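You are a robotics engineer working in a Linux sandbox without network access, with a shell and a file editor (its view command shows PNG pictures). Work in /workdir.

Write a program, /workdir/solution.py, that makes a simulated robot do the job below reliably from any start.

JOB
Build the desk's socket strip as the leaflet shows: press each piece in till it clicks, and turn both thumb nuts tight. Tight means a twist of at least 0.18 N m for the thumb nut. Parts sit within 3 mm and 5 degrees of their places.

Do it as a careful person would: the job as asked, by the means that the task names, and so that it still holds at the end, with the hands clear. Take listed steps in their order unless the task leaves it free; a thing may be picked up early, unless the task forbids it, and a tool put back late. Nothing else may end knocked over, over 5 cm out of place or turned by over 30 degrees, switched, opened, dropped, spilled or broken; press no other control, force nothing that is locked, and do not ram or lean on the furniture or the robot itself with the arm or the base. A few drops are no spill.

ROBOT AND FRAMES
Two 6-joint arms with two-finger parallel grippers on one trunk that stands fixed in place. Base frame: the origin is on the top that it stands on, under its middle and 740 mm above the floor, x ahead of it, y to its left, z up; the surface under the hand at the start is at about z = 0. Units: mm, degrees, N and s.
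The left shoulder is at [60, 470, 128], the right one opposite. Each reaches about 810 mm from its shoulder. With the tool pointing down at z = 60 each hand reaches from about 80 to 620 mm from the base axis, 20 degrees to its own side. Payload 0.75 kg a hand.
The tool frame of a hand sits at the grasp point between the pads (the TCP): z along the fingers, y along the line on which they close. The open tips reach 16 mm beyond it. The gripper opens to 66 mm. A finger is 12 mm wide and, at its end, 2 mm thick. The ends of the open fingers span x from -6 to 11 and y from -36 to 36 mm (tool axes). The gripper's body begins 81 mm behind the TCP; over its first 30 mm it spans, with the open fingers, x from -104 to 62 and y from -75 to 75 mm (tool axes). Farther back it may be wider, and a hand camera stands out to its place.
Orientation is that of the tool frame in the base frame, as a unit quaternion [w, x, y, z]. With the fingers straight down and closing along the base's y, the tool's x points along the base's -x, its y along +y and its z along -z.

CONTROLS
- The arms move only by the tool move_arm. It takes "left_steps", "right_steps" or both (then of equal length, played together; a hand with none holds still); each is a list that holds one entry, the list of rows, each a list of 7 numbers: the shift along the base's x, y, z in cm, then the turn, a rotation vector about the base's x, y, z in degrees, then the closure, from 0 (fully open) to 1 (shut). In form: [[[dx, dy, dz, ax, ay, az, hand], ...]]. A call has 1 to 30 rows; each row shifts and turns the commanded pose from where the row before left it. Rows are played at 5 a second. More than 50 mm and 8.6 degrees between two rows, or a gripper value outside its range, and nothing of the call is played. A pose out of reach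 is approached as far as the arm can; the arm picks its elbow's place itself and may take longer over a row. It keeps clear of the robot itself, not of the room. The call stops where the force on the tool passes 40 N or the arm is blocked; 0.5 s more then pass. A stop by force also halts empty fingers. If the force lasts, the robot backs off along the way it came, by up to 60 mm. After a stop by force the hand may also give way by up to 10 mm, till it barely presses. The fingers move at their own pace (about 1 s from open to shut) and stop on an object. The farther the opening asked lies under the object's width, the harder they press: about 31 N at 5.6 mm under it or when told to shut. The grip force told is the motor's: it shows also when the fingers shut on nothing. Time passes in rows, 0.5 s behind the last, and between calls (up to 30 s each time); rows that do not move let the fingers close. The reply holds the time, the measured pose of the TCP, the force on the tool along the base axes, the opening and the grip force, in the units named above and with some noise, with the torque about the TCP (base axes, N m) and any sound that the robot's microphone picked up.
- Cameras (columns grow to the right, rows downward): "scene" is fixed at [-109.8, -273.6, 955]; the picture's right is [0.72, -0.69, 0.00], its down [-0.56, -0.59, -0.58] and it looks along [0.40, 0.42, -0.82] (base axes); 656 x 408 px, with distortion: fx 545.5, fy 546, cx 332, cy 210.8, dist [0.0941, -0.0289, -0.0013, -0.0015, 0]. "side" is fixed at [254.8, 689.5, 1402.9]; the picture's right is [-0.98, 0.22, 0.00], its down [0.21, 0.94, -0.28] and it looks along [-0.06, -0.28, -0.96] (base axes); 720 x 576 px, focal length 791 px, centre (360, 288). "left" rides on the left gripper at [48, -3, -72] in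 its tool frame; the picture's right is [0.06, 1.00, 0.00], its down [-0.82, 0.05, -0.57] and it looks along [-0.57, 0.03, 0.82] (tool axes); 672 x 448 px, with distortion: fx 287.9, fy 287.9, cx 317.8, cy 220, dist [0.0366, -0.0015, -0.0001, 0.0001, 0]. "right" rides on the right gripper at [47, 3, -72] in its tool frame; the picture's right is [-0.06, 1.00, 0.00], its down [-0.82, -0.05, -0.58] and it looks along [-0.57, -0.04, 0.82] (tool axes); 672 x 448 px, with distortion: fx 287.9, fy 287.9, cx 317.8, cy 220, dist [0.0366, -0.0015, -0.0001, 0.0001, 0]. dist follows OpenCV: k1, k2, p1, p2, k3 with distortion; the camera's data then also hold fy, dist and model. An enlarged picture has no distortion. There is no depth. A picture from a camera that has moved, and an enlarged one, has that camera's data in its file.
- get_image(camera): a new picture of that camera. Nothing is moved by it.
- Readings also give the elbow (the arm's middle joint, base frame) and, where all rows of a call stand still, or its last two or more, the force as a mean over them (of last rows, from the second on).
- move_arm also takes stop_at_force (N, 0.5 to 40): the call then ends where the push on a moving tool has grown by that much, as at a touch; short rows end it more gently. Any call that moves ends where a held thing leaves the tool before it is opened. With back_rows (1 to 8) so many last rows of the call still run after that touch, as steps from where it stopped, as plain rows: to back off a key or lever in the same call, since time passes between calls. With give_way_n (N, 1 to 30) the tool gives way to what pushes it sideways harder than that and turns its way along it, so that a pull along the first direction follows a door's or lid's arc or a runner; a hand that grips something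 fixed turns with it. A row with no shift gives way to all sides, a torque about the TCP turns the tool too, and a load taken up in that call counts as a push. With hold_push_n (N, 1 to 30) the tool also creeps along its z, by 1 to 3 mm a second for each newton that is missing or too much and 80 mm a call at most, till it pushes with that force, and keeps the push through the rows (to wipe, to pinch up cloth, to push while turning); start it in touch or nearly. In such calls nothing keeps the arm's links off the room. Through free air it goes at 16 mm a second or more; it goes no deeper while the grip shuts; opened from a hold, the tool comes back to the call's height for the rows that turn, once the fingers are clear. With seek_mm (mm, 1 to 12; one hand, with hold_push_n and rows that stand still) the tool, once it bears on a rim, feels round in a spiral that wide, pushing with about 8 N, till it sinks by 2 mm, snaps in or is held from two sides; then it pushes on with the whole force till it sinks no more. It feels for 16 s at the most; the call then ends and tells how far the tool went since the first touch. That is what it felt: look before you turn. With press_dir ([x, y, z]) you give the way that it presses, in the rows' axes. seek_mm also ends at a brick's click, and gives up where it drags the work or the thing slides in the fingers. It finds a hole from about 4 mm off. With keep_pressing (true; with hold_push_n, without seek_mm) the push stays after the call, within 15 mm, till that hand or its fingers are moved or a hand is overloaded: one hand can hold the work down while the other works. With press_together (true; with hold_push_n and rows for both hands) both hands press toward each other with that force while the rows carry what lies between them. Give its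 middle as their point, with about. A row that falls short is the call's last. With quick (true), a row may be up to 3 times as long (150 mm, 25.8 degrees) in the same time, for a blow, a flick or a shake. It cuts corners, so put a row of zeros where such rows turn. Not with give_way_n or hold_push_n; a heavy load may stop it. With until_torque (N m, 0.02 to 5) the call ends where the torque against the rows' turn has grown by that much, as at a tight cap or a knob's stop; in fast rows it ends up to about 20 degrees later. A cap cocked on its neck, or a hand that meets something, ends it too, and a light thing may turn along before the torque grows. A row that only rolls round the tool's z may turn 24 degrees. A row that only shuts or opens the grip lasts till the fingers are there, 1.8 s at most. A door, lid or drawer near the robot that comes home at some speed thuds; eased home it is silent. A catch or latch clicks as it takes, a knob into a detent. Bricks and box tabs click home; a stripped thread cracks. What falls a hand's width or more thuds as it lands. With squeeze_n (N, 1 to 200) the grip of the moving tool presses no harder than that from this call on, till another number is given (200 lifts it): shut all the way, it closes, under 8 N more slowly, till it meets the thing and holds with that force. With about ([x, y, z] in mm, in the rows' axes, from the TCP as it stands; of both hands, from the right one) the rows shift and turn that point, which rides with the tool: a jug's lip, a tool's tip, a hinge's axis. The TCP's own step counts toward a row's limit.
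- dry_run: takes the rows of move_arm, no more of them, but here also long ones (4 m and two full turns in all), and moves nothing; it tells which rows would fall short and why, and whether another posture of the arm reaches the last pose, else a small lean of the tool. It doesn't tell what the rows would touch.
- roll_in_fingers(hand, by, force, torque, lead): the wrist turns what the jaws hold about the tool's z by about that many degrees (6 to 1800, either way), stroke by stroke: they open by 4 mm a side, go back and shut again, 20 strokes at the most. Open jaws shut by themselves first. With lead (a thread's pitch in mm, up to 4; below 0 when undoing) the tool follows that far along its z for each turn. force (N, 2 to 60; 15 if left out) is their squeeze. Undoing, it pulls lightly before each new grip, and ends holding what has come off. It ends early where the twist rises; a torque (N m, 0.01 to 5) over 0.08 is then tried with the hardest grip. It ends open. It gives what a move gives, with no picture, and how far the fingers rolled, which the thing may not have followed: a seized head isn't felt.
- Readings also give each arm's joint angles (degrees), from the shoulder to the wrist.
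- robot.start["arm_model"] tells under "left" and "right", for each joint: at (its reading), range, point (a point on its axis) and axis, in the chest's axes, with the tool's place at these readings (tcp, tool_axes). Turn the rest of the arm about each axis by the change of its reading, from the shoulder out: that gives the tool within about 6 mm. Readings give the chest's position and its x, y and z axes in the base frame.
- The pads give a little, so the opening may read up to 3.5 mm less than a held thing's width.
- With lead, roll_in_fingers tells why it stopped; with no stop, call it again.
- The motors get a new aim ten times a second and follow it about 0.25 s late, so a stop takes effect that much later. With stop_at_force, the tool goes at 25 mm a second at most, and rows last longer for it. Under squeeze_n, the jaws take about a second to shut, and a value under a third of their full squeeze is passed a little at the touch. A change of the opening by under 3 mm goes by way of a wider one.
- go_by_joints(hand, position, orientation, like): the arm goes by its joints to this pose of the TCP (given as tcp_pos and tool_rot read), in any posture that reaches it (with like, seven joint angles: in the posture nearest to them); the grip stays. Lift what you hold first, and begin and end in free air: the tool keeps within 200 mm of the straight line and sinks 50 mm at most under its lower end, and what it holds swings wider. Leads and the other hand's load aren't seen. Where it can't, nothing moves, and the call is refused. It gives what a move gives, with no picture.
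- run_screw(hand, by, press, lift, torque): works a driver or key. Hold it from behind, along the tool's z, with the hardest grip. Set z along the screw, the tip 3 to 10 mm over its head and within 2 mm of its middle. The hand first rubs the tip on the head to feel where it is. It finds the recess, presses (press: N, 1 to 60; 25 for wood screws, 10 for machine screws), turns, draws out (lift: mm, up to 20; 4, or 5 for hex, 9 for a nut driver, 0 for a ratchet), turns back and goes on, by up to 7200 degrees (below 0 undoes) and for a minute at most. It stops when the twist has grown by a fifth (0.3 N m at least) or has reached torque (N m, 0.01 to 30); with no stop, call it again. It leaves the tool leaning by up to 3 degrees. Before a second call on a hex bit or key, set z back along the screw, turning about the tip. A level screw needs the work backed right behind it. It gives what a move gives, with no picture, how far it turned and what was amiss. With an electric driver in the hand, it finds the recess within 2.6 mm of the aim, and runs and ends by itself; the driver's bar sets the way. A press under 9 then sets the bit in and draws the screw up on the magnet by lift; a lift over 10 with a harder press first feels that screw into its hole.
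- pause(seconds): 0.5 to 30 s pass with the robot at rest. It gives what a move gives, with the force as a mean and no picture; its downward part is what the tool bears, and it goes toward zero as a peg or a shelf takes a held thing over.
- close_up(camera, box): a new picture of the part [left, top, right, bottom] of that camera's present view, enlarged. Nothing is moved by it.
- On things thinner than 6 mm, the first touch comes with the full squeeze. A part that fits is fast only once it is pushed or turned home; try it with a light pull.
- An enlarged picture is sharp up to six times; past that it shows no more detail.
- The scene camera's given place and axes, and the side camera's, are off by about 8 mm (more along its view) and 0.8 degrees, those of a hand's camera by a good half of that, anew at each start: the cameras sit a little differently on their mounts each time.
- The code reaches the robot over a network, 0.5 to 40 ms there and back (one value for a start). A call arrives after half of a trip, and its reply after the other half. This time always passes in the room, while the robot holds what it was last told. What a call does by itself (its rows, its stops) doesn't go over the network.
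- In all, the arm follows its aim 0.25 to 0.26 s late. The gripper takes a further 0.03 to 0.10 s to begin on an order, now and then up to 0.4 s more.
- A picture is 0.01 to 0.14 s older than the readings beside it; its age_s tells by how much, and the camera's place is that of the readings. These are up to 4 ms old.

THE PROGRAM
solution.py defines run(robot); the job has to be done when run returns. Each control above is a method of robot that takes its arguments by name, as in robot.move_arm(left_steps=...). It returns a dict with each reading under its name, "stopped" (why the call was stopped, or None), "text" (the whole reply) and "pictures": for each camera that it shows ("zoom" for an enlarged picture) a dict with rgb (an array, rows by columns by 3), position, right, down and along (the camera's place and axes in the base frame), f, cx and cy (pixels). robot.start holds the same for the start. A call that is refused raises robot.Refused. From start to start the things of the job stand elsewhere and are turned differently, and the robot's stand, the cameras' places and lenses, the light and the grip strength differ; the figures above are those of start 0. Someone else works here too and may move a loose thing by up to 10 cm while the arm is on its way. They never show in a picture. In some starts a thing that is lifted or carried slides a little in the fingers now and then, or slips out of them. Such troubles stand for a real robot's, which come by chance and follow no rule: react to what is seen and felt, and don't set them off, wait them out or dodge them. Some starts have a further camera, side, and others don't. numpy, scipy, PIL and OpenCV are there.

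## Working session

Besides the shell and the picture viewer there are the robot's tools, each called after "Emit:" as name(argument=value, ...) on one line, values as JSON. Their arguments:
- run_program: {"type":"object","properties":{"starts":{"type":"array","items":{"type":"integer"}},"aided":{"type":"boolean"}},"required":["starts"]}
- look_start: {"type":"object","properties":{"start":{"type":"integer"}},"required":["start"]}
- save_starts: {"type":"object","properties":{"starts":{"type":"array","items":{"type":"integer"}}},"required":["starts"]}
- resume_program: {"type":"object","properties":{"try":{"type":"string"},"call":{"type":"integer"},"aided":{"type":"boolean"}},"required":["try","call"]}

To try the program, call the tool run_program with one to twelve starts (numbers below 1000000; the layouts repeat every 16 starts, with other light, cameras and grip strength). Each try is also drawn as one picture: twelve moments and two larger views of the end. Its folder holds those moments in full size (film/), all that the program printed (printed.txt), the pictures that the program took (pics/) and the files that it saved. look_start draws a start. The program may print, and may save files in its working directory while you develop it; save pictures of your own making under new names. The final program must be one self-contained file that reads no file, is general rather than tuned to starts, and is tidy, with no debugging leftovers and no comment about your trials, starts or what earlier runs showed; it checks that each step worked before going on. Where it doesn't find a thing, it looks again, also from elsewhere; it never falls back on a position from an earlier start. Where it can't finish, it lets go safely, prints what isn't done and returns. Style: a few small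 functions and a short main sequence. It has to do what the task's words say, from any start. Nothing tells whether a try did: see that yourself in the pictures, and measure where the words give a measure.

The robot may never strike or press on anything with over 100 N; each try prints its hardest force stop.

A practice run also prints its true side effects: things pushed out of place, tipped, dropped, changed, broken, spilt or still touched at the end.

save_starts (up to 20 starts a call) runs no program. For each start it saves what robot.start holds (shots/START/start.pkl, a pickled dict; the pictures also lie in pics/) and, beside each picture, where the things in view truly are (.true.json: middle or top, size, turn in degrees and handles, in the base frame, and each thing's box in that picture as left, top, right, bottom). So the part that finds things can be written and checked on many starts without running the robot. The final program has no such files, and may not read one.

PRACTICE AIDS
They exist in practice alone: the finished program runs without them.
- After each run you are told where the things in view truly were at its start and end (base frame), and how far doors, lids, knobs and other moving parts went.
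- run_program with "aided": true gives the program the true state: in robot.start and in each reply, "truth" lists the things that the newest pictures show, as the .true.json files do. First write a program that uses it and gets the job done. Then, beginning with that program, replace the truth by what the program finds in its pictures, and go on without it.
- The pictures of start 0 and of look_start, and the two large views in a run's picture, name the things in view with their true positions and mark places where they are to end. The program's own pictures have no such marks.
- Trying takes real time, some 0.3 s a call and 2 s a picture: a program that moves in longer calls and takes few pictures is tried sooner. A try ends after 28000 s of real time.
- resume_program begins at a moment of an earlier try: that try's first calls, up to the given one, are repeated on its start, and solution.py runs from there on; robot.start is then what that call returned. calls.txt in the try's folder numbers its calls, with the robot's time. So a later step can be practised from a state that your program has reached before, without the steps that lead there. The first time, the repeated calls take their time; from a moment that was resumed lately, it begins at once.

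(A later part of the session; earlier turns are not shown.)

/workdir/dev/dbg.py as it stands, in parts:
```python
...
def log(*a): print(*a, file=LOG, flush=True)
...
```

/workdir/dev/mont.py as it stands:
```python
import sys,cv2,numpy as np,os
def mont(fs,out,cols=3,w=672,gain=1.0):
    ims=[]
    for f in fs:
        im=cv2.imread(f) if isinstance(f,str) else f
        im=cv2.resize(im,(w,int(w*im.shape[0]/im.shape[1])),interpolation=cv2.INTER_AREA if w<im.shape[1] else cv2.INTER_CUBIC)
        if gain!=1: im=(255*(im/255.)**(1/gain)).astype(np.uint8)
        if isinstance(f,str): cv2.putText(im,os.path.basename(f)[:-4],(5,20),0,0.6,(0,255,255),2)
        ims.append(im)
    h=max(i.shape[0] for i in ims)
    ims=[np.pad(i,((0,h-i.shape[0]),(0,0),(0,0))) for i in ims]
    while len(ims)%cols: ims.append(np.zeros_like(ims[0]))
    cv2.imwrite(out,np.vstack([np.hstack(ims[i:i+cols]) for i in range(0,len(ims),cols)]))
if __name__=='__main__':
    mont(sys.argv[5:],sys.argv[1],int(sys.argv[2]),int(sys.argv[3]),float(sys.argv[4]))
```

Emit:
run_program(starts=[0,2,3,5,6,7,8,9,10,11,12,13])

```text
start 0: the program ran to its end; ended at 269 s after 122 calls; force stops 0; side effects: none; picture: runs/016_start0/film.png
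truly, at the start (base frame, mm): socket trough middle [287.0, 245.0, 26.0], turned -91.0 degrees; face frame middle [378.0, 228.0, 8.0], turned -92.0 degrees; black switch module middle [179.0, 573.0, 19.0], turned 138.0 degrees; grey fuse module middle [408.0, 482.0, 17.0], turned -84.0 degrees; white socket module middle [498.0, 579.0, 17.0], turned -47.0 degrees; red socket module middle [230.0, 498.0, 17.0], turned 77.0 degrees; green charging module middle [61.0, 325.0, 17.0], turned -61.0 degrees; blue network module middle [343.0, 587.0, 17.0], turned -17.0 degrees; thumb nut middle [533.0, -42.0, 8.0], turned -21.0 degrees; yellow network insert middle [200.0, 18.0, 15.0], turned -21.0 degrees; thumb nut middle [448.0, 22.0, 8.0], turned -4.0 degrees; yellow network insert middle [221.0, 88.0, 15.0], turned -22.0 degrees; white charger middle [440.0, -150.0, 12.0], turned 120.0 degrees; black charger middle [250.0, -134.0, 12.0], turned -126.0 degrees; orange fuse carrier middle [383.0, 13.0, 15.0], turned 100.0 degrees; red spray head middle [251.0, -240.0, 37.0], turned -90.0 degrees
truly, at the end (base frame, mm): socket trough middle [308.0, 243.0, 26.0], turned -85.0 degrees; face frame middle [384.0, 228.0, 8.0], turned -91.0 degrees; black switch module middle [297.0, 366.0, 27.0], turned 95.0 degrees; grey fuse module middle [253.0, 147.0, 17.0], turned 78.0 degrees; white socket module middle [498.0, 579.0, 17.0], turned -47.0 degrees; red socket module middle [230.0, 498.0, 17.0], turned 77.0 degrees; green charging module middle [61.0, 325.0, 17.0], turned -61.0 degrees; blue network module middle [343.0, 587.0, 17.0], turned -17.0 degrees; thumb nut middle [533.0, -42.0, 8.0], turned -21.0 degrees; yellow network insert middle [200.0, 18.0, 15.0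], turned -21.0 degrees; thumb nut middle [448.0, 22.0, 8.0], turned -4.0 degrees; yellow network insert middle [221.0, 88.0, 15.0], turned -22.0 degrees; white charger middle [440.0, -150.0, 12.0], turned 120.0 degrees; black charger middle [250.0, -134.0, 12.0], turned -126.0 degrees; orange fuse carrier middle [383.0, 13.0, 15.0], turned 100.0 degrees; red label bottle middle [330.0, -328.0, 67.0], turned -90.0 degrees
Trouble: the grey fuse module is not where it was.
Trouble: the right arm fell short.
Trouble: the right arm fell short.
Trouble: the grey fuse module is not where it was.
Trouble: neither hand can get at the grey fuse module.
Trouble: neither hand can get at the grey fuse module.
Trouble: neither hand can get at the grey fuse module.
Trouble: neither hand can get at the grey fuse module.
Trouble: neither hand can get at the grey fuse module.
Trouble: neither hand can get at the grey fuse module.
Trouble: neither hand can get at the grey fuse module.
Trouble: neither hand can get at the grey fuse module.
Not fitted: grey fuse module, white socket module, red socket module, green charging module, blue network module, face frame, thumb nut, thumb nut, yellow network insert, yellow network insert, orange fuse carrier, white charger, black charger.

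start 2: the program ran to its end; ended at 1168 s after 539 calls; force stops 0; side effects: none; picture: runs/016_start2/film.png
truly, at the start (base frame, mm): socket trough middle [306.0, 240.0, 26.0], turned -83.0 degrees; face frame middle [407.0, 264.0, 8.0], turned -91.0 degrees; black switch module middle [489.0, 390.0, 19.0], turned 95.0 degrees; grey fuse module middle [180.0, 241.0, 17.0], turned 163.0 degrees; white socket module middle [241.0, 546.0, 17.0], turned -12.0 degrees; red socket module middle [190.0, 383.0, 17.0], turned -76.0 degrees; green charging module middle [482.0, 298.0, 17.0], turned -14.0 degrees; blue network module middle [479.0, 560.0, 17.0], turned 153.0 degrees; thumb nut middle [485.0, 146.0, 8.0], turned 55.0 degrees; yellow network insert middle [156.0, 17.0, 15.0], turned 57.0 degrees; thumb nut middle [500.0, -118.0, 8.0], turned -29.0 degrees; yellow network insert middle [90.0, -12.0, 15.0], turned -105.0 degrees; white charger middle [160.0, 106.0, 12.0], turned -155.0 degrees; black charger middle [531.0, 10.0, 12.0], turned -10.0 degrees; orange fuse carrier middle [228.0, 8.0, 15.0], turned 69.0 degrees; spray caddy middle [299.0, -500.0, 21.0], turned -90.0 degrees
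truly, at the end (base frame, mm): socket trough middle [306.0, 241.0, 26.0], turned -83.0 degrees; face frame middle [307.0, 240.0, 32.0], turned -83.0 degrees; black switch module middle [291.0, 362.0, 27.0], turned 97.0 degrees; grey fuse module middle [297.0, 314.0, 25.0], turned -173.0 degrees; white socket module middle [303.0, 265.0, 25.0], turned -83.0 degrees; red socket module middle [309.0, 216.0, 25.0], turned -83.0 degrees; green charging module middle [315.0, 168.0, 25.0], turned -83.0 degrees; blue network module middle [321.0, 119.0, 25.0], turned 97.0 degrees; thumb nut middle [117.0, 115.0, 8.0], turned 25.0 degrees; yellow network insert middle [156.0, 17.0, 15.0], turned 57.0 degrees; thumb nut middle [500.0, -118.0, 8.0], turned -29.0 degrees; yellow network insert middle [90.0, -12.0, 15.0], turned -105.0 degrees; white charger middle [163.0, 110.0, 12.0], turned -168.0 degrees; black charger middle [531.0, 10.0, 12.0], turned -10.0 degrees; orange fuse carrier middle [228.0, 8.0, 15.0], turned 69.0 degrees; spray caddy middle [299.0, -500.0, 21.0], turned -90.0 degrees
Trouble: the trough is not where it was.
Trouble: the trough was not found.
Trouble: the trough was not found.
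Trouble: the trough was not found.
Trouble: the trough was not found.
Trouble: the trough was not found.
Trouble: the trough was not found.
Trouble: the trough was not found.
Trouble: the left arm was stopped: stopped in row 30 (left hand): the held thing left the tool; the commanded pose is now the measured one.
Trouble: the trough was not found.
Trouble: the trough was not found.
Trouble: the trough was not found.
Trouble: the trough was not found.
Not fitted: thumb nut, thumb nut, yellow network insert, yellow network insert, orange fuse carrier, white charger, black charger.

start 3: the program ran to its end; ended at 951 s after 330 calls; force stops 0; side effects: none; picture: runs/016_start3/film.png
truly, at the start (base frame, mm): socket trough middle [222.0, 153.0, 26.0], turned -96.0 degrees; face frame middle [334.0, 169.0, 8.0], turned -87.0 degrees; black switch module middle [426.0, 373.0, 19.0], turned 171.0 degrees; grey fuse module middle [186.0, 393.0, 17.0], turned -93.0 degrees; white socket module middle [535.0, 451.0, 17.0], turned -144.0 degrees; red socket module middle [395.0, 449.0, 17.0], turned 77.0 degrees; green charging module middle [81.0, 303.0, 17.0], turned -79.0 degrees; blue network module middle [293.0, 451.0, 17.0], turned -130.0 degrees; thumb nut middle [106.0, 49.0, 8.0], turned 141.0 degrees; yellow network insert middle [93.0, -65.0, 15.0], turned 22.0 degrees; thumb nut middle [342.0, -164.0, 8.0], turned 84.0 degrees; yellow network insert middle [291.0, -220.0, 15.0], turned 144.0 degrees; white charger middle [132.0, -187.0, 12.0], turned -18.0 degrees; black charger middle [437.0, -159.0, 12.0], turned 49.0 degrees; orange fuse carrier middle [428.0, 189.0, 15.0], turned 16.0 degrees; blue label bottle middle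 [370.0, -378.0, 67.0], turned -90.0 degrees
truly, at the end (base frame, mm): socket trough middle [225.0, 147.0, 26.0], turned -95.0 degrees; face frame middle [224.0, 147.0, 32.0], turned -95.0 degrees; black switch module middle [236.0, 269.0, 27.0], turned -95.0 degrees; grey fuse module middle [231.0, 220.0, 25.0], turned 175.0 degrees; white socket module middle [227.0, 171.0, 25.0], turned 85.0 degrees; red socket module middle [222.0, 122.0, 25.0], turned -95.0 degrees; green charging module middle [218.0, 74.0, 25.0], turned -95.0 degrees; blue network module middle [214.0, 25.0, 25.0], turned 85.0 degrees; thumb nut middle [106.0, 49.0, 8.0], turned 141.0 degrees; yellow network insert middle [93.0, -65.0, 15.0], turned 22.0 degrees; thumb nut middle [265.0, -8.0, 8.0], turned -149.0 degrees; yellow network insert middle [291.0, -220.0, 15.0], turned 144.0 degrees; white charger middle [132.0, -187.0, 12.0], turned -18.0 degrees; black charger middle [437.0, -159.0, 12.0], turned 49.0 degrees; orange fuse carrier middle [428.0, 189.0, 15.0], turned 16.0 degrees; red label bottle middle [280.0, -378.0, 67.0], turned -90.0 degrees
Trouble: the thumb nut is not down in its seat.
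Trouble: neither hand can get at the thumb nut.
Trouble: neither hand can get at the thumb nut.
Trouble: neither hand can get at the thumb nut.
Trouble: neither hand can get at the thumb nut.
Trouble: neither hand can get at the thumb nut.
Trouble: neither hand can get at the thumb nut.
Trouble: neither hand can get at the thumb nut.
Trouble: neither hand can get at the thumb nut.
Trouble: neither hand can get at the thumb nut.
Trouble: neither hand can get at the thumb nut.
Trouble: neither hand can get at the thumb nut.
Trouble: neither hand can get at the thumb nut.
Not fitted: thumb nut, thumb nut, yellow network insert, yellow network insert, orange fuse carrier, white charger, black charger.

start 5: the program ran to its end; ended at 1489 s after 530 calls; force stops 0; side effects: none; picture: runs/016_start5/film.png
truly, at the start (base frame, mm): socket trough middle [209.0, 21.0, 26.0], turned 95.0 degrees; face frame middle [390.0, 79.0, 8.0], turned -87.0 degrees; black switch module middle [213.0, 366.0, 19.0], turned 68.0 degrees; grey fuse module middle [135.0, 308.0, 17.0], turned -113.0 degrees; white socket module middle [402.0, 330.0, 17.0], turned -33.0 degrees; red socket module middle [300.0, 303.0, 17.0], turned 176.0 degrees; green charging module middle [470.0, 6.0, 17.0], turned -2.0 degrees; blue network module middle [484.0, 376.0, 17.0], turned 132.0 degrees; thumb nut middle [173.0, -204.0, 8.0], turned 108.0 degrees; yellow network insert middle [249.0, -244.0, 15.0], turned 136.0 degrees; thumb nut middle [301.0, -197.0, 8.0], turned -11.0 degrees; yellow network insert middle [467.0, -60.0, 15.0], turned 164.0 degrees; white charger middle [302.0, 60.0, 12.0], turned 128.0 degrees; black charger middle [631.0, -188.0, 12.0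], turned -35.0 degrees; orange fuse carrier middle [493.0, 183.0, 15.0], turned 32.0 degrees; blue spray head middle [341.0, -340.0, 37.0], turned -90.0 degrees
truly, at the end (base frame, mm): socket trough middle [207.0, 0.0, 26.0], turned 89.0 degrees; face frame middle [206.0, 1.0, 32.0], turned -91.0 degrees; black switch module middle [205.0, -122.0, 27.0], turned -91.0 degrees; grey fuse module middle [206.0, -73.0, 25.0], turned -1.0 degrees; white socket module middle [207.0, -24.0, 25.0], turned -91.0 degrees; red socket module middle [207.0, 25.0, 25.0], turned 89.0 degrees; green charging module middle [208.0, 74.0, 25.0], turned 89.0 degrees; blue network module middle [208.0, 123.0, 25.0], turned 89.0 degrees; thumb nut middle [205.0, -168.0, 48.0], turned 124.0 degrees; yellow network insert middle [209.0, 134.0, 41.0], turned -91.0 degrees; thumb nut middle [209.0, 168.0, 48.0], turned 13.0 degrees; yellow network insert middle [208.0, 112.0, 41.0], turned 88.0 degrees; white charger middle [302.0, 60.0, 12.0], turned 128.0 degrees; black charger middle [631.0, -188.0, 12.0], turned -35.0 degrees; orange fuse carrier middle [124.0, 2.0, 7.0], turned 43.0 degrees; red label bottle middle [330.0, -428.0, 67.0], turned -90.0 degrees
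Trouble: the left arm fell short.
Trouble: the orange fuse carrier is not down in its seat.
Trouble: the orange fuse carrier is not where it was.
Trouble: neither hand can get at the orange fuse carrier.
Trouble: neither hand can get at the orange fuse carrier.
Trouble: neither hand can get at the orange fuse carrier.
Trouble: neither hand can get at the orange fuse carrier.
Trouble: neither hand can get at the orange fuse carrier.
Trouble: neither hand can get at the orange fuse carrier.
Trouble: neither hand can get at the orange fuse carrier.
Trouble: neither hand can get at the orange fuse carrier.
Trouble: neither hand can get at the orange fuse carrier.
Trouble: neither hand can get at the orange fuse carrier.
Not fitted: orange fuse carrier, white charger, black charger.

start 6: the program ran to its end; ended at 1734 s after 653 calls; force stops 0; side effects: none; picture: runs/016_start6/film.png
truly, at the start (base frame, mm): socket trough middle [305.0, 130.0, 26.0], turned -92.0 degrees; face frame middle [426.0, 106.0, 8.0], turned 84.0 degrees; black switch module middle [293.0, 388.0, 19.0], turned -113.0 degrees; grey fuse module middle [539.0, 416.0, 17.0], turned -159.0 degrees; white socket module middle [407.0, 388.0, 17.0], turned 110.0 degrees; red socket module middle [213.0, 98.0, 17.0], turned 53.0 degrees; green charging module middle [140.0, 301.0, 17.0], turned -103.0 degrees; blue network module middle [163.0, 180.0, 17.0], turned 116.0 degrees; thumb nut middle [360.0, -196.0, 8.0], turned -132.0 degrees; yellow network insert middle [476.0, -222.0, 15.0], turned 22.0 degrees; thumb nut middle [431.0, -198.0, 8.0], turned -169.0 degrees; yellow network insert middle [485.0, -293.0, 15.0], turned 100.0 degrees; white charger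 middle [58.0, -84.0, 12.0], turned -177.0 degrees; black charger middle [248.0, -195.0, 12.0], turned 157.0 degrees; orange fuse carrier middle [189.0, -124.0, 15.0], turned 175.0 degrees; red spray head middle [251.0, -340.0, 37.0], turned -90.0 degrees
truly, at the end (base frame, mm): socket trough middle [343.0, 146.0, 26.0], turned -81.0 degrees; face frame middle [342.0, 146.0, 32.0], turned 100.0 degrees; black switch module middle [323.0, 267.0, 27.0], turned -80.0 degrees; grey fuse module middle [331.0, 218.0, 25.0], turned 99.0 degrees; white socket module middle [339.0, 170.0, 25.0], turned 99.0 degrees; red socket module middle [347.0, 122.0, 25.0], turned 99.0 degrees; green charging module middle [355.0, 73.0, 25.0], turned -81.0 degrees; blue network module middle [363.0, 25.0, 25.0], turned 99.0 degrees; thumb nut middle [360.0, -196.0, 8.0], turned -132.0 degrees; yellow network insert middle [476.0, -222.0, 15.0], turned 22.0 degrees; thumb nut middle [370.0, -20.0, 48.0], turned 159.0 degrees; yellow network insert middle [485.0, -293.0, 15.0], turned 100.0 degrees; white charger middle [58.0, -84.0, 12.0], turned -177.0 degrees; black charger middle [248.0, -195.0, 12.0], turned 157.0 degrees; orange fuse carrier middle [189.0, -124.0, 15.0], turned 175.0 degrees; red label bottle middle [330.0, -428.0, 67.0], turned -90.0 degrees
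Trouble: the left arm was stopped: stopped in row 7 (left hand): the held thing left the tool; the commanded pose is now the measured one.
Trouble: the trough is not where it was.
Trouble: the trough was not found.
Trouble: the trough was not found.
Trouble: the trough was not found.
Trouble: the trough was not found.
Trouble: the trough was not found.
Trouble: the trough was not found.
Trouble: the trough was not found.
Trouble: the trough was not found.
Trouble: the trough was not found.
Trouble: the trough was not found.
Trouble: the trough was not found.
Trouble: the trough was not found.
Not fitted: thumb nut, thumb nut, yellow network insert, yellow network insert, orange fuse carrier, white charger, black charger.

start 7: the program ran to its end; ended at 819 s after 427 calls; force stops 0; side effects: none; picture: runs/016_start7/film.png
truly, at the start (base frame, mm): socket trough middle [316.0, 233.0, 26.0], turned -88.0 degrees; face frame middle [454.0, 231.0, 8.0], turned -83.0 degrees; black switch module middle [511.0, 557.0, 19.0], turned -27.0 degrees; grey fuse module middle [212.0, 528.0, 17.0], turned -134.0 degrees; white socket module middle [421.0, 483.0, 17.0], turned -146.0 degrees; red socket module middle [524.0, 472.0, 17.0], turned -155.0 degrees; green charging module middle [212.0, 217.0, 17.0], turned 169.0 degrees; blue network module middle [340.0, 554.0, 17.0], turned -95.0 degrees; thumb nut middle [92.0, 119.0, 8.0], turned 102.0 degrees; yellow network insert middle [331.0, -141.0, 15.0], turned -52.0 degrees; thumb nut middle [202.0, 146.0, 8.0], turned 167.0 degrees; yellow network insert middle [459.0, 19.0, 15.0], turned -91.0 degrees; white charger middle [112.0, -85.0, 12.0], turned -140.0 degrees; black charger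 middle [505.0, -124.0, 12.0], turned -162.0 degrees; orange fuse carrier middle [206.0, -34.0, 15.0], turned 114.0 degrees; red spray head middle [251.0, -240.0, 37.0], turned -90.0 degrees
truly, at the end (base frame, mm): socket trough middle [316.0, 233.0, 26.0], turned -88.0 degrees; face frame middle [317.0, 232.0, 32.0], turned -88.0 degrees; black switch module middle [312.0, 355.0, 27.0], turned -88.0 degrees; grey fuse module middle [313.0, 306.0, 26.0], turned 92.0 degrees; white socket module middle [315.0, 257.0, 25.0], turned 91.0 degrees; red socket module middle [317.0, 208.0, 25.0], turned -88.0 degrees; green charging module middle [318.0, 159.0, 25.0], turned 92.0 degrees; blue network module middle [320.0, 110.0, 25.0], turned 92.0 degrees; thumb nut middle [92.0, 119.0, 8.0], turned 102.0 degrees; yellow network insert middle [331.0, -141.0, 15.0], turned -52.0 degrees; thumb nut middle [438.0, 251.0, 8.0], turned -64.0 degrees; yellow network insert middle [459.0, 19.0, 15.0], turned -91.0 degrees; white charger middle [112.0, -85.0, 12.0], turned -140.0 degrees; black charger middle [505.0, -124.0, 12.0], turned -162.0 degrees; orange fuse carrier middle [206.0, -34.0, 15.0], turned 114.0 degrees; red label bottle middle [330.0, -328.0, 67.0], turned -90.0 degrees
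Trouble: the left arm was stopped: stopped in row 9 (left hand): the held thing left the tool; the commanded pose is now the measured one.
Trouble: the left arm was stopped: stopped in row 9 (left hand): the held thing left the tool; the commanded pose is now the measured one.
Trouble: the thumb nut is not where it was.
Trouble: the thumb nut does not sit in the fingers as it should.
Trouble: the thumb nut does not sit in the fingers as it should.
Trouble: the thumb nut does not sit in the fingers as it should.
Trouble: the thumb nut does not sit in the fingers as it should.
Trouble: the thumb nut does not sit in the fingers as it should.
Trouble: the thumb nut is not where it was.
Trouble: neither hand can get at the thumb nut.
Not fitted: thumb nut, thumb nut, yellow network insert, yellow network insert, orange fuse carrier, white charger, black charger.

start 8: the program ran to its end; ended at 2481 s after 866 calls; force stops 0; side effects: strip charger white is still touched; picture: runs/016_start8/film.png
truly, at the start (base frame, mm): socket trough middle [296.0, 101.0, 26.0], turned -90.0 degrees; face frame middle [384.0, 129.0, 8.0], turned -86.0 degrees; black switch module middle [480.0, 314.0, 19.0], turned -158.0 degrees; grey fuse module middle [99.0, 310.0, 17.0], turned 100.0 degrees; white socket module middle [613.0, 409.0, 17.0], turned -28.0 degrees; red socket module middle [217.0, 499.0, 17.0], turned -164.0 degrees; green charging module middle [419.0, 403.0, 17.0], turned 163.0 degrees; blue network module middle [294.0, 414.0, 17.0], turned 139.0 degrees; thumb nut middle [505.0, -164.0, 8.0], turned -151.0 degrees; yellow network insert middle [466.0, 166.0, 15.0], turned 162.0 degrees; thumb nut middle [114.0, 30.0, 8.0],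 turned -126.0 degrees; yellow network insert middle [173.0, -60.0, 15.0], turned 173.0 degrees; white charger middle [359.0, -205.0, 12.0], turned -136.0 degrees; black charger middle [118.0, -243.0, 12.0], turned -160.0 degrees; orange fuse carrier middle [418.0, -156.0, 23.0], turned -32.0 degrees; blue label bottle middle [420.0, -428.0, 67.0], turned -90.0 degrees
truly, at the end (base frame, mm): socket trough middle [319.0, 89.0, 26.0], turned -87.0 degrees; face frame middle [319.0, 89.0, 32.0], turned -87.0 degrees; black switch module middle [313.0, 212.0, 27.0], turned -87.0 degrees; grey fuse module middle [316.0, 163.0, 25.0], turned 93.0 degrees; white socket module middle [318.0, 114.0, 26.0], turned 93.0 degrees; red socket module middle [320.0, 65.0, 25.0], turned 93.0 degrees; green charging module middle [323.0, 16.0, 25.0], turned 93.0 degrees; blue network module middle [325.0, -33.0, 25.0], turned 93.0 degrees; thumb nut middle [327.0, -78.0, 48.0], turned -50.0 degrees; yellow network insert middle [324.0, -22.0, 41.0], turned 93.0 degrees; thumb nut middle [311.0, 257.0, 48.0], turned -84.0 degrees; yellow network insert middle [325.0, -44.0, 41.0], turned 93.0 degrees; white charger middle [314.0, -468.0, 244.0], turned -90.0 degrees; black charger middle [118.0, -243.0, 12.0], turned -160.0 degrees; orange fuse carrier middle [316.0, 163.0, 41.0], turned -126.0 degrees; red label bottle middle [330.0, -428.0, 67.0], turned -90.0 degrees
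Trouble: the white charger is not down in its seat.
Trouble: the white charger was not found.
Trouble: the white charger was not found.
Trouble: the white charger was not found.
Trouble: the white charger was not found.
Trouble: the white charger was not found.
Trouble: the white charger was not found.
Trouble: the white charger was not found.
Trouble: the white charger was not found.
Trouble: the white charger was not found.
Trouble: the white charger was not found.
Trouble: the white charger was not found.
Trouble: the white charger was not found.
Not fitted: white charger, black charger.

start 9: the program ran to its end; ended at 2541 s after 908 calls; force stops 1, the hardest at 43 N; side effects: none; picture: runs/016_start9/film.png
truly, at the start (base frame, mm): socket trough middle [308.0, 97.0, 26.0], turned -92.0 degrees; face frame middle [397.0, 102.0, 8.0], turned -87.0 degrees; black switch module middle [164.0, 98.0, 19.0], turned -90.0 degrees; grey fuse module middle [318.0, 353.0, 17.0], turned 17.0 degrees; white socket module middle [370.0, 450.0, 17.0], turned 178.0 degrees; red socket module middle [108.0, 305.0, 17.0], turned 51.0 degrees; green charging module middle [488.0, 482.0, 17.0], turned -94.0 degrees; blue network module middle [277.0, 446.0, 17.0], turned 34.0 degrees; thumb nut middle [96.0, -28.0, 8.0], turned -143.0 degrees; yellow network insert middle [461.0, -27.0, 15.0], turned -78.0 degrees; thumb nut middle [568.0, -164.0, 8.0], turned 147.0 degrees; yellow network insert middle [498.0, 11.0, 15.0], turned 45.0 degrees; white charger middle [202.0, -232.0, 12.0], turned -73.0 degrees; black charger middle [301.0, -227.0, 12.0], turned 3.0 degrees; orange fuse carrier middle [348.0, -275.0, 15.0], turned -22.0 degrees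; red spray head middle [251.0, -340.0, 37.0], turned -90.0 degrees
truly, at the end (base frame, mm): socket trough middle [315.0, 145.0, 26.0], turned -79.0 degrees; face frame middle [315.0, 144.0, 32.0], turned -79.0 degrees; black switch module middle [292.0, 265.0, 27.0], turned -78.0 degrees; grey fuse module middle [301.0, 217.0, 25.0], turned -79.0 degrees; white socket module middle [310.0, 169.0, 26.0], turned 100.0 degrees; red socket module middle [320.0, 121.0, 25.0], turned 101.0 degrees; green charging module middle [329.0, 72.0, 25.0], turned 101.0 degrees; blue network module middle [338.0, 24.0, 25.0], turned -79.0 degrees; thumb nut middle [284.0, 310.0, 48.0], turned -67.0 degrees; yellow network insert middle [340.0, 14.0, 41.0], turned -79.0 degrees; thumb nut middle [347.0, -20.0, 48.0], turned 163.0 degrees; yellow network insert middle [336.0, 35.0, 41.0], turned -79.0 degrees; white charger middle [310.0, 169.0, 53.0], turned 100.0 degrees; black charger middle [301.0, 112.0, 54.0], turned 97.0 degrees; orange fuse carrier middle [301.0, 217.0, 41.0], turned 86.0 degrees; red label bottle middle [330.0, -428.0, 67.0], turned -90.0 degrees
Trouble: the thumb nut is not where it was.
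Trouble: the white charger does not sit in the fingers as it should.
Trouble: the left arm fell short.
Trouble: the black charger is not down in its seat.
Trouble: the black charger was not found.
Trouble: the black charger was not found.
Trouble: the black charger was not found.
Trouble: the black charger was not found.
Trouble: the black charger was not found.
Trouble: the black charger is not where it was.
Trouble: the black charger was not found.
Trouble: the black charger was not found.
Trouble: the black charger is not where it was.
Not fitted: black charger.

start 10: the program ran to its end; ended at 419 s after 220 calls; force stops 0; side effects: none; picture: runs/016_start10/film.png
truly, at the start (base frame, mm): socket trough middle [177.0, 72.0, 26.0], turned 118.0 degrees; face frame middle [410.0, 127.0, 8.0], turned -111.0 degrees; black switch module middle [252.0, 311.0, 19.0], turned -43.0 degrees; grey fuse module middle [527.0, 373.0, 17.0], turned 105.0 degrees; white socket module middle [623.0, 430.0, 17.0], turned -124.0 degrees; red socket module middle [450.0, 361.0, 17.0], turned -86.0 degrees; green charging module middle [382.0, 391.0, 17.0], turned -13.0 degrees; blue network module middle [137.0, 330.0, 17.0], turned -123.0 degrees; thumb nut middle [140.0, -153.0, 8.0], turned 153.0 degrees; yellow network insert middle [507.0, -128.0, 15.0], turned -73.0 degrees; thumb nut middle [405.0, -217.0, 8.0], turned -166.0 degrees; yellow network insert middle [349.0, -180.0, 15.0], turned 167.0 degrees; white charger middle [323.0, -270.0, 12.0], turned 32.0 degrees; black charger middle [564.0, -248.0, 12.0], turned 111.0 degrees; orange fuse carrier middle [493.0, -85.0, 15.0], turned -96.0 degrees; blue spray head middle [341.0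, -340.0, 37.0], turned -90.0 degrees
truly, at the end (base frame, mm): socket trough middle [178.0, 72.0, 26.0], turned 118.0 degrees; face frame middle [410.0, 127.0, 8.0], turned -111.0 degrees; black switch module middle [236.0, -36.0, 27.0], turned -61.0 degrees; grey fuse module middle [213.0, 7.0, 25.0], turned -61.0 degrees; white socket module middle [189.0, 50.0, 25.0], turned 119.0 degrees; red socket module middle [166.0, 93.0, 26.0], turned -61.0 degrees; green charging module middle [143.0, 136.0, 25.0], turned -62.0 degrees; blue network module middle [119.0, 179.0, 26.0], turned -61.0 degrees; thumb nut middle [140.0, -153.0, 8.0], turned 153.0 degrees; yellow network insert middle [507.0, -128.0, 15.0], turned -73.0 degrees; thumb nut middle [405.0, -217.0, 8.0], turned -166.0 degrees; yellow network insert middle [349.0, -180.0, 15.0], turned 167.0 degrees; white charger middle [323.0, -270.0, 12.0], turned 32.0 degrees; black charger middle [564.0, -248.0, 12.0], turned 111.0 degrees; orange fuse carrier middle [493.0, -85.0, 15.0], turned -96.0 degrees; red label bottle middle [330.0, -428.0, 67.0], turned -90.0 degrees
Trouble: the white socket module is not where it was.
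Trouble: neither hand can get at the face frame.
Trouble: neither hand can get at the face frame.
Trouble: neither hand can get at the face frame.
Trouble: neither hand can get at the face frame.
Trouble: neither hand can get at the face frame.
Trouble: neither hand can get at the face frame.
Trouble: neither hand can get at the face frame.
Trouble: neither hand can get at the face frame.
Trouble: neither hand can get at the face frame.
Trouble: neither hand can get at the face frame.
Trouble: neither hand can get at the face frame.
Trouble: neither hand can get at the face frame.
Trouble: neither hand can get at the face frame.
Not fitted: face frame, thumb nut, thumb nut, yellow network insert, yellow network insert, orange fuse carrier, white charger, black charger.

start 11: the program ran to its end; ended at 1617 s after 609 calls; force stops 1, the hardest at 43 N; side effects: none; picture: runs/016_start11/film.png
truly, at the start (base frame, mm): socket trough middle [276.0, 184.0, 26.0], turned -89.0 degrees; face frame middle [405.0, 220.0, 8.0], turned -90.0 degrees; black switch module middle [469.0, 581.0, 19.0], turned 160.0 degrees; grey fuse module middle [460.0, 476.0, 17.0], turned -107.0 degrees; white socket module middle [318.0, 471.0, 17.0], turned -18.0 degrees; red socket module middle [205.0, 439.0, 17.0], turned -13.0 degrees; green charging module middle [487.0, 363.0, 17.0], turned -177.0 degrees; blue network module middle [232.0, 557.0, 17.0], turned -71.0 degrees; thumb nut middle [353.0, -130.0, 8.0], turned 140.0 degrees; yellow network insert middle [480.0, -80.0, 15.0], turned -174.0 degrees; thumb nut middle [341.0, 188.0, 8.0], turned -64.0 degrees; yellow network insert middle [164.0, 34.0, 15.0], turned -47.0 degrees; white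 charger middle [480.0, 181.0, 12.0], turned 163.0 degrees; black charger middle [159.0, 211.0, 12.0], turned 141.0 degrees; orange fuse carrier middle [295.0, -115.0, 15.0], turned 45.0 degrees; blue label bottle middle [420.0, -328.0, 67.0], turned -90.0 degrees
truly, at the end (base frame, mm): socket trough middle [260.0, 200.0, 26.0], turned -94.0 degrees; face frame middle [261.0, 199.0, 32.0], turned -94.0 degrees; black switch module middle [268.0, 322.0, 27.0], turned 86.0 degrees; grey fuse module middle [265.0, 273.0, 25.0], turned 177.0 degrees; white socket module middle [262.0, 224.0, 25.0], turned -94.0 degrees; red socket module middle [259.0, 175.0, 25.0], turned -94.0 degrees; green charging module middle [256.0, 126.0, 25.0], turned -93.0 degrees; blue network module middle [253.0, 78.0, 26.0], turned 86.0 degrees; thumb nut middle [398.0, 432.0, 8.0], turned 162.0 degrees; yellow network insert middle [480.0, -80.0, 15.0], turned -174.0 degrees; thumb nut middle [250.0, 32.0, 48.0], turned -173.0 degrees; yellow network insert middle [164.0, 34.0, 15.0], turned -47.0 degrees; white charger middle [480.0, 181.0, 12.0], turned 163.0 degrees; black charger middle [159.0, 211.0, 12.0], turned 141.0 degrees; orange fuse carrier middle [295.0, -115.0, 15.0], turned 45.0 degrees; red label bottle middle [330.0, -328.0, 67.0], turned -90.0 degrees
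Trouble: the white socket module does not sit in the fingers as it should.
Trouble: the trough is not where it was.
Trouble: the trough was not found.
Trouble: the trough was not found.
Trouble: the trough was not found.
Trouble: the trough was not found.
Trouble: the trough was not found.
Trouble: the trough was not found.
Trouble: the left arm was stopped: stopped in row 13 (left hand): the held thing left the tool; the commanded pose is now the measured one.
Trouble: the trough was not found.
Trouble: the trough was not found.
Trouble: the trough was not found.
Trouble: the trough was not found.
Not fitted: thumb nut, yellow network insert, yellow network insert, orange fuse carrier, white charger, black charger.

start 12: the program ran to its end; ended at 1193 s after 540 calls; force stops 0; side effects: none; picture: runs/016_start12/film.png
truly, at the start (base frame, mm): socket trough middle [292.0, 266.0, 26.0], turned -85.0 degrees; face frame middle [172.0, 132.0, 8.0], turned 90.0 degrees; black switch module middle [404.0, 473.0, 19.0], turned -80.0 degrees; grey fuse module middle [485.0, 166.0, 17.0], turned -18.0 degrees; white socket module middle [389.0, 147.0, 17.0], turned 73.0 degrees; red socket module middle [82.0, 291.0, 17.0], turned -8.0 degrees; green charging module middle [416.0, 364.0, 17.0], turned -131.0 degrees; blue network module middle [430.0, 274.0, 17.0], turned -37.0 degrees; thumb nut middle [318.0, -36.0, 8.0], turned -133.0 degrees; yellow network insert middle [310.0, -99.0, 15.0], turned 27.0 degrees; thumb nut middle [285.0, -262.0, 8.0], turned 43.0 degrees; yellow network insert middle [186.0, -299.0, 15.0], turned -28.0 degrees; white charger middle [476.0, 14.0, 12.0], turned 151.0 degrees; black charger middle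 [440.0, -61.0, 12.0], turned 102.0 degrees; orange fuse carrier middle [271.0, 34.0, 15.0], turned -162.0 degrees; blue label bottle middle [420.0, -428.0, 67.0], turned -90.0 degrees
truly, at the end (base frame, mm): socket trough middle [292.0, 266.0, 26.0], turned -85.0 degrees; face frame middle [292.0, 267.0, 32.0], turned 95.0 degrees; black switch module middle [281.0, 388.0, 27.0], turned -84.0 degrees; grey fuse module middle [285.0, 339.0, 25.0], turned -175.0 degrees; white socket module middle [290.0, 290.0, 25.0], turned 96.0 degrees; red socket module middle [294.0, 242.0, 25.0], turned -85.0 degrees; green charging module middle [299.0, 193.0, 25.0], turned 96.0 degrees; blue network module middle [304.0, 144.0, 25.0], turned -85.0 degrees; thumb nut middle [500.0, 451.0, 8.0], turned -139.0 degrees; yellow network insert middle [310.0, -99.0, 15.0], turned 27.0 degrees; thumb nut middle [285.0, -262.0, 8.0], turned 43.0 degrees; yellow network insert middle [186.0, -299.0, 15.0], turned -28.0 degrees; white charger middle [476.0, 14.0, 12.0], turned 151.0 degrees; black charger middle [440.0, -61.0, 12.0], turned 102.0 degrees; orange fuse carrier middle [271.0, 34.0, 15.0], turned -162.0 degrees; red label bottle middle [330.0, -428.0, 67.0], turned -90.0 degrees
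Trouble: the black switch module is not where it was.
Trouble: the trough is not where it was.
Trouble: the trough was not found.
Trouble: the trough was not found.
Trouble: the trough was not found.
Trouble: the trough was not found.
Trouble: the trough was not found.
Trouble: the trough was not found.
Trouble: the trough was not found.
Trouble: the trough was not found.
Trouble: the trough was not found.
Trouble: the trough was not found.
Trouble: the left arm was stopped: stopped in row 12 (left hand): the held thing left the tool; the commanded pose is now the measured one.
Trouble: the trough was not found.
Not fitted: thumb nut, thumb nut, yellow network insert, yellow network insert, orange fuse carrier, white charger, black charger.

start 13: the program ran to its end; ended at 1459 s after 547 calls; force stops 2, the hardest at 48 N; side effects: none; picture: runs/016_start13/film.png
truly, at the start (base frame, mm): socket trough middle [176.0, 131.0, 26.0], turned -75.0 degrees; face frame middle [403.0, 129.0, 8.0], turned -91.0 degrees; black switch module middle [478.0, 292.0, 19.0], turned -76.0 degrees; grey fuse module middle [577.0, 387.0, 17.0], turned -46.0 degrees; white socket module middle [321.0, 198.0, 17.0], turned 16.0 degrees; red socket module middle [339.0, 405.0, 17.0], turned -169.0 degrees; green charging module middle [482.0, 125.0, 17.0], turned -101.0 degrees; blue network module middle [434.0, 424.0, 17.0], turned -126.0 degrees; thumb nut middle [210.0, -104.0, 8.0], turned -114.0 degrees; yellow network insert middle [301.0, -28.0, 15.0], turned 131.0 degrees; thumb nut middle [115.0, -141.0, 8.0], turned -45.0 degrees; yellow network insert middle [509.0, -68.0, 15.0], turned 165.0 degrees; white charger middle [561.0,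 -163.0, 12.0], turned -88.0 degrees; black charger middle [308.0, -230.0, 12.0], turned -119.0 degrees; orange fuse carrier middle [329.0, 13.0, 15.0], turned -86.0 degrees; red spray head middle [251.0, -340.0, 37.0], turned -90.0 degrees
truly, at the end (base frame, mm): socket trough middle [180.0, 128.0, 26.0], turned -68.0 degrees; face frame middle [180.0, 128.0, 32.0], turned -69.0 degrees; black switch module middle [135.0, 242.0, 27.0], turned -68.0 degrees; grey fuse module middle [153.0, 196.0, 25.0], turned 111.0 degrees; white socket module middle [171.0, 151.0, 25.0], turned -68.0 degrees; red socket module middle [189.0, 105.0, 25.0], turned 112.0 degrees; green charging module middle [207.0, 60.0, 25.0], turned 112.0 degrees; blue network module middle [225.0, 14.0, 25.0], turned 112.0 degrees; thumb nut middle [242.0, -28.0, 48.0], turned -78.0 degrees; yellow network insert middle [221.0, 24.0, 41.0], turned 111.0 degrees; thumb nut middle [118.0, 284.0, 48.0], turned 42.0 degrees; yellow network insert middle [229.0, 4.0, 41.0], turned -68.0 degrees; white charger middle [560.0, -161.0, 12.0], turned -87.0 degrees; black charger middle [308.0, -230.0, 12.0], turned -119.0 degrees; orange fuse carrier middle [153.0, 196.0, 41.0], turned 2.0 degrees; red label bottle middle [330.0, -428.0, 67.0], turned -90.0 degrees
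Trouble: the white charger does not sit in the fingers as it should.
Trouble: the white charger does not sit in the fingers as it should.
Trouble: the white charger does not sit in the fingers as it should.
Trouble: the white charger does not sit in the fingers as it should.
Trouble: the white charger does not sit in the fingers as it should.
Trouble: the white charger does not sit in the fingers as it should.
Trouble: the white charger does not sit in the fingers as it should.
Trouble: the white charger does not sit in the fingers as it should.
Trouble: the white charger does not sit in the fingers as it should.
Trouble: the white charger does not sit in the fingers as it should.
Not fitted: white charger, black charger.
```

```bash
cd /workdir/runs; cat > ../dev/lg.sh <<'E'
#!/bin/sh
# usage: lg.sh folder from to   (call numbers)
awk -v a=$2 -v b=$3 '/^== cp/{n=substr($2,3)+0} n>=a&&n<=b' /workdir/runs/$1/log.txt | sed 's/np.float64//; s/\.jpg//; s/  */ /g; s/\[ /[/g; s/ module//; s/yellow network //; s/the commanded pose is now the measured one//' | cut -c1-${4:-170}
E
chmod +x ../dev/lg.sh; ../dev/lg.sh 016_start0 55 125 | head -60
```

```text
== cp60 cpu=50 grey fuse
 fetch #60 t=145.8 grey fuse [468.1 449.4 17. ] yaw 4 tilt 180
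 f062_18 grey fuse s0.75 c0.99 sh1.00 m4.7 [2.2 1.4 3.6 0.2 -0.7 -0.1]
 f064_19 grey fuse s0.66 c0.97 sh1.00 m4.3 [0.2 0.5 0. 0. -0.2 -0. ]
 -> [('left', 'width', (45.0), 'gap', 44.0, 'lean', 0)]
== cp67 cpu=51 grey fuse
 f068_20 grey fuse s0.72 c0.99 sh1.00 m5.0 [0.4 0.4 1.3 0. 1.6 -0.1]
 set_down #68 t=159.1 left
 f071_21 grey fuse s0.70 c0.93 sh1.00 m4.3 [-0.4 0.9 -0.1 -0.2 0.2 0.3]
== cp74 cpu=51 grey fuse
 fetch #74 t=174.3 grey fuse [180. 210. 17.] yaw 180 tilt 180
 f076_22 grey fuse s0.72 c0.99 sh1.00 m5.0 [0.9 0.2 0.7 0.2 -0. -0. ]
 f078_23 grey fuse s0.65 c0.96 sh1.00 m3.9 [-0.1 0.5 -1.1 -0.4 -0.1 0.1]
 -> [('left', 'width', (45.0), 'gap', 44.1, 'lean', 10)]
== cp81 cpu=52 grey fuse
 f082_24 grey fuse s0.78 c0.96 sh1.00 m5.6 [-0.2 0.1 1.3 0.9 -0.1 0. ]
 set_down #82 t=185.2 left
 f084_25 grey fuse s0.71 c0.96 sh1.00 m4.5 [0. 0.4 0.3 0.1 -0.2 0.1]
== cp87 cpu=53 grey fuse
 fetch #87 t=192.9 grey fuse [180. 210. 17.] yaw -150 tilt 180
 f090_26 grey fuse s0.90 c0.98 sh0.93 m6.1 [-6.1 7.3 -11.1 -0.2 0.6 2.2]
 f092_27 grey fuse s0.66 c0.81 sh1.00 m3.1 [-0.6 -1.1 0.6 0.8 0.1 4.4]
 -> []
== cp93 cpu=54 grey fuse
 fetch #93 t=207.6 grey fuse [178.3 212.9 17. ] yaw -144 tilt 180
 f095_28 grey fuse s0.86 c1.00 sh1.00 m5.9 [8.2 -0.3 -1.3 0.1 -1. -6.7]
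 f095_29 trough s0.60 c0.75 sh0.59 m4.5 [-5.6 -0.8 -0.6 -0.5 0.1 -2.6]
 f097_30 grey fuse s0.82 c1.00 sh0.68 m5.0 [-0.2 0.6 -1. 0.4 -0.1 -0.3]
!! #98 Trouble('the right arm fell short')
 recover #98 t=218.4 right
!! #100 Trouble('the right arm fell short')
== cp100 cpu=56 grey fuse
 fetch #100 t=220.3 grey fuse [185.6 212.8 17.1] yaw -151 tilt 180
 f104_31 grey fuse s0.03 c0.03 sh0.93 m-7.0 [-5.1 -11.7 0.3 -0. 0.1 -7.2]
!! #104 Trouble('the grey fuse is not where it was')
 recover #104 t=232.6 left
== cp106 cpu=57 grey fuse
 search #106 t=235.3 grey fuse [185.6 212.8 17.1] yaw -151 tilt 180 MISSING
 find grey fuse [247.9 139.9 17. ] yaw 78 tilt 0
== cp113 cpu=61 grey fuse
 fetch #113 t=251.2 grey fuse [247.9 139.9 17. ] yaw 78 tilt 0
!! #113 Trouble('neither hand can get at the grey fuse')
 recover #113 t=251.2 left
== cp114 cpu=62 grey fuse
 fetch #114 t=256.3 grey fuse [247.9 139.9 17. ] yaw 78 tilt 0
!! #114 Trouble('neither hand can get at the grey fuse')
 recover #114 t=256.3 left
== cp115 cpu=62 grey fuse
 fetch #115 t=257.6 grey fuse [247.9 139.9 17. ] yaw 78 tilt 0
!! #115 Trouble('neither hand can get at the grey fuse')
 recover #115 t=257.6 left
== cp116 cpu=62 grey fuse
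 fetch #116 t=258.8 grey fuse [247.9 139.9 17. ] yaw 78 tilt 0
!! #116 Trouble('neither hand can get at the grey fuse')
 recover #116 t=258.8 left
== cp117 cpu=62 grey fuse
 fetch #117 t=260.0 grey fuse [247.9 139.9 17. ] yaw 78 tilt 0
!! #117 Trouble('neither hand can get at the grey fuse')
 recover #117 t=260.0 left
== cp118 cpu=63 grey fuse
```

```bash
cd /workdir/runs; ../dev/lg.sh 016_start0 45 59 | head -30; cd ..; cat > dev/fm.sh <<'E'
#!/bin/sh
# usage: fm.sh folder cols width names...   (overlay names without .jpg, or film moments)
cd /workdir; R=runs/$1; c=$2; w=$3; shift 3; L=""; for n in "$@"; do L="$L $(ls $R/$n*.jpg $R/film/$n* 2>/dev/null | head -1)"; done; rm -f v/a.png; python3 dev/mont.py v/a.png $c $w 1.0 $L
E
chmod +x dev/fm.sh; ls runs/016_start0/film; dev/fm.sh 016_start0 3 600 f062_18 f090_26 f092_27 f095_29 f097_30 08_
```

```text
== cp49 cpu=45 black switch
 sits #49 t=123.7 black switch [289. 364.5 24.2] yaw 88 tilt 0
 f050_15 trough s0.66 c1.00 sh0.37 m5.6 [0.2 -0.3 0.4 -0. 0.5 0. ]
 f050_16 black switch s0.71 c0.96 sh1.00 m4.2 [-1. 0.3 3.4 -1. 0.7 0. ]
 -> ('sits', 'black switch', np.False_, array([-0.3, -1. , 3.4, -0.7, -1. , 0. ]))
== cp50 cpu=46 grey fuse
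 fetch #50 t=123.7 grey fuse [405.5 477.9 17. ] yaw 6 tilt 0
 f052_17 grey fuse s0.04 c0.09 sh1.00 m-7.4 [13.6 -9.5 0.1 -0.2 -0.1 0.7]
!! #52 Trouble('the grey fuse is not where it was')
 recover #52 t=127.3 left
== cp54 cpu=46 grey fuse
 search #54 t=130.0 grey fuse [405.5 477.9 17. ] yaw 6 tilt 0 MISSING
 find grey fuse [468.1 449.4 17. ] yaw 4 tilt 180
00_0s.png
01_16s.png
02_39s.png
03_54s.png
04_95s.png
05_110s.png
06_136s.png
07_154s.png
08_179s.png
09_204s.png
10_241s.png
11_269s.png
```

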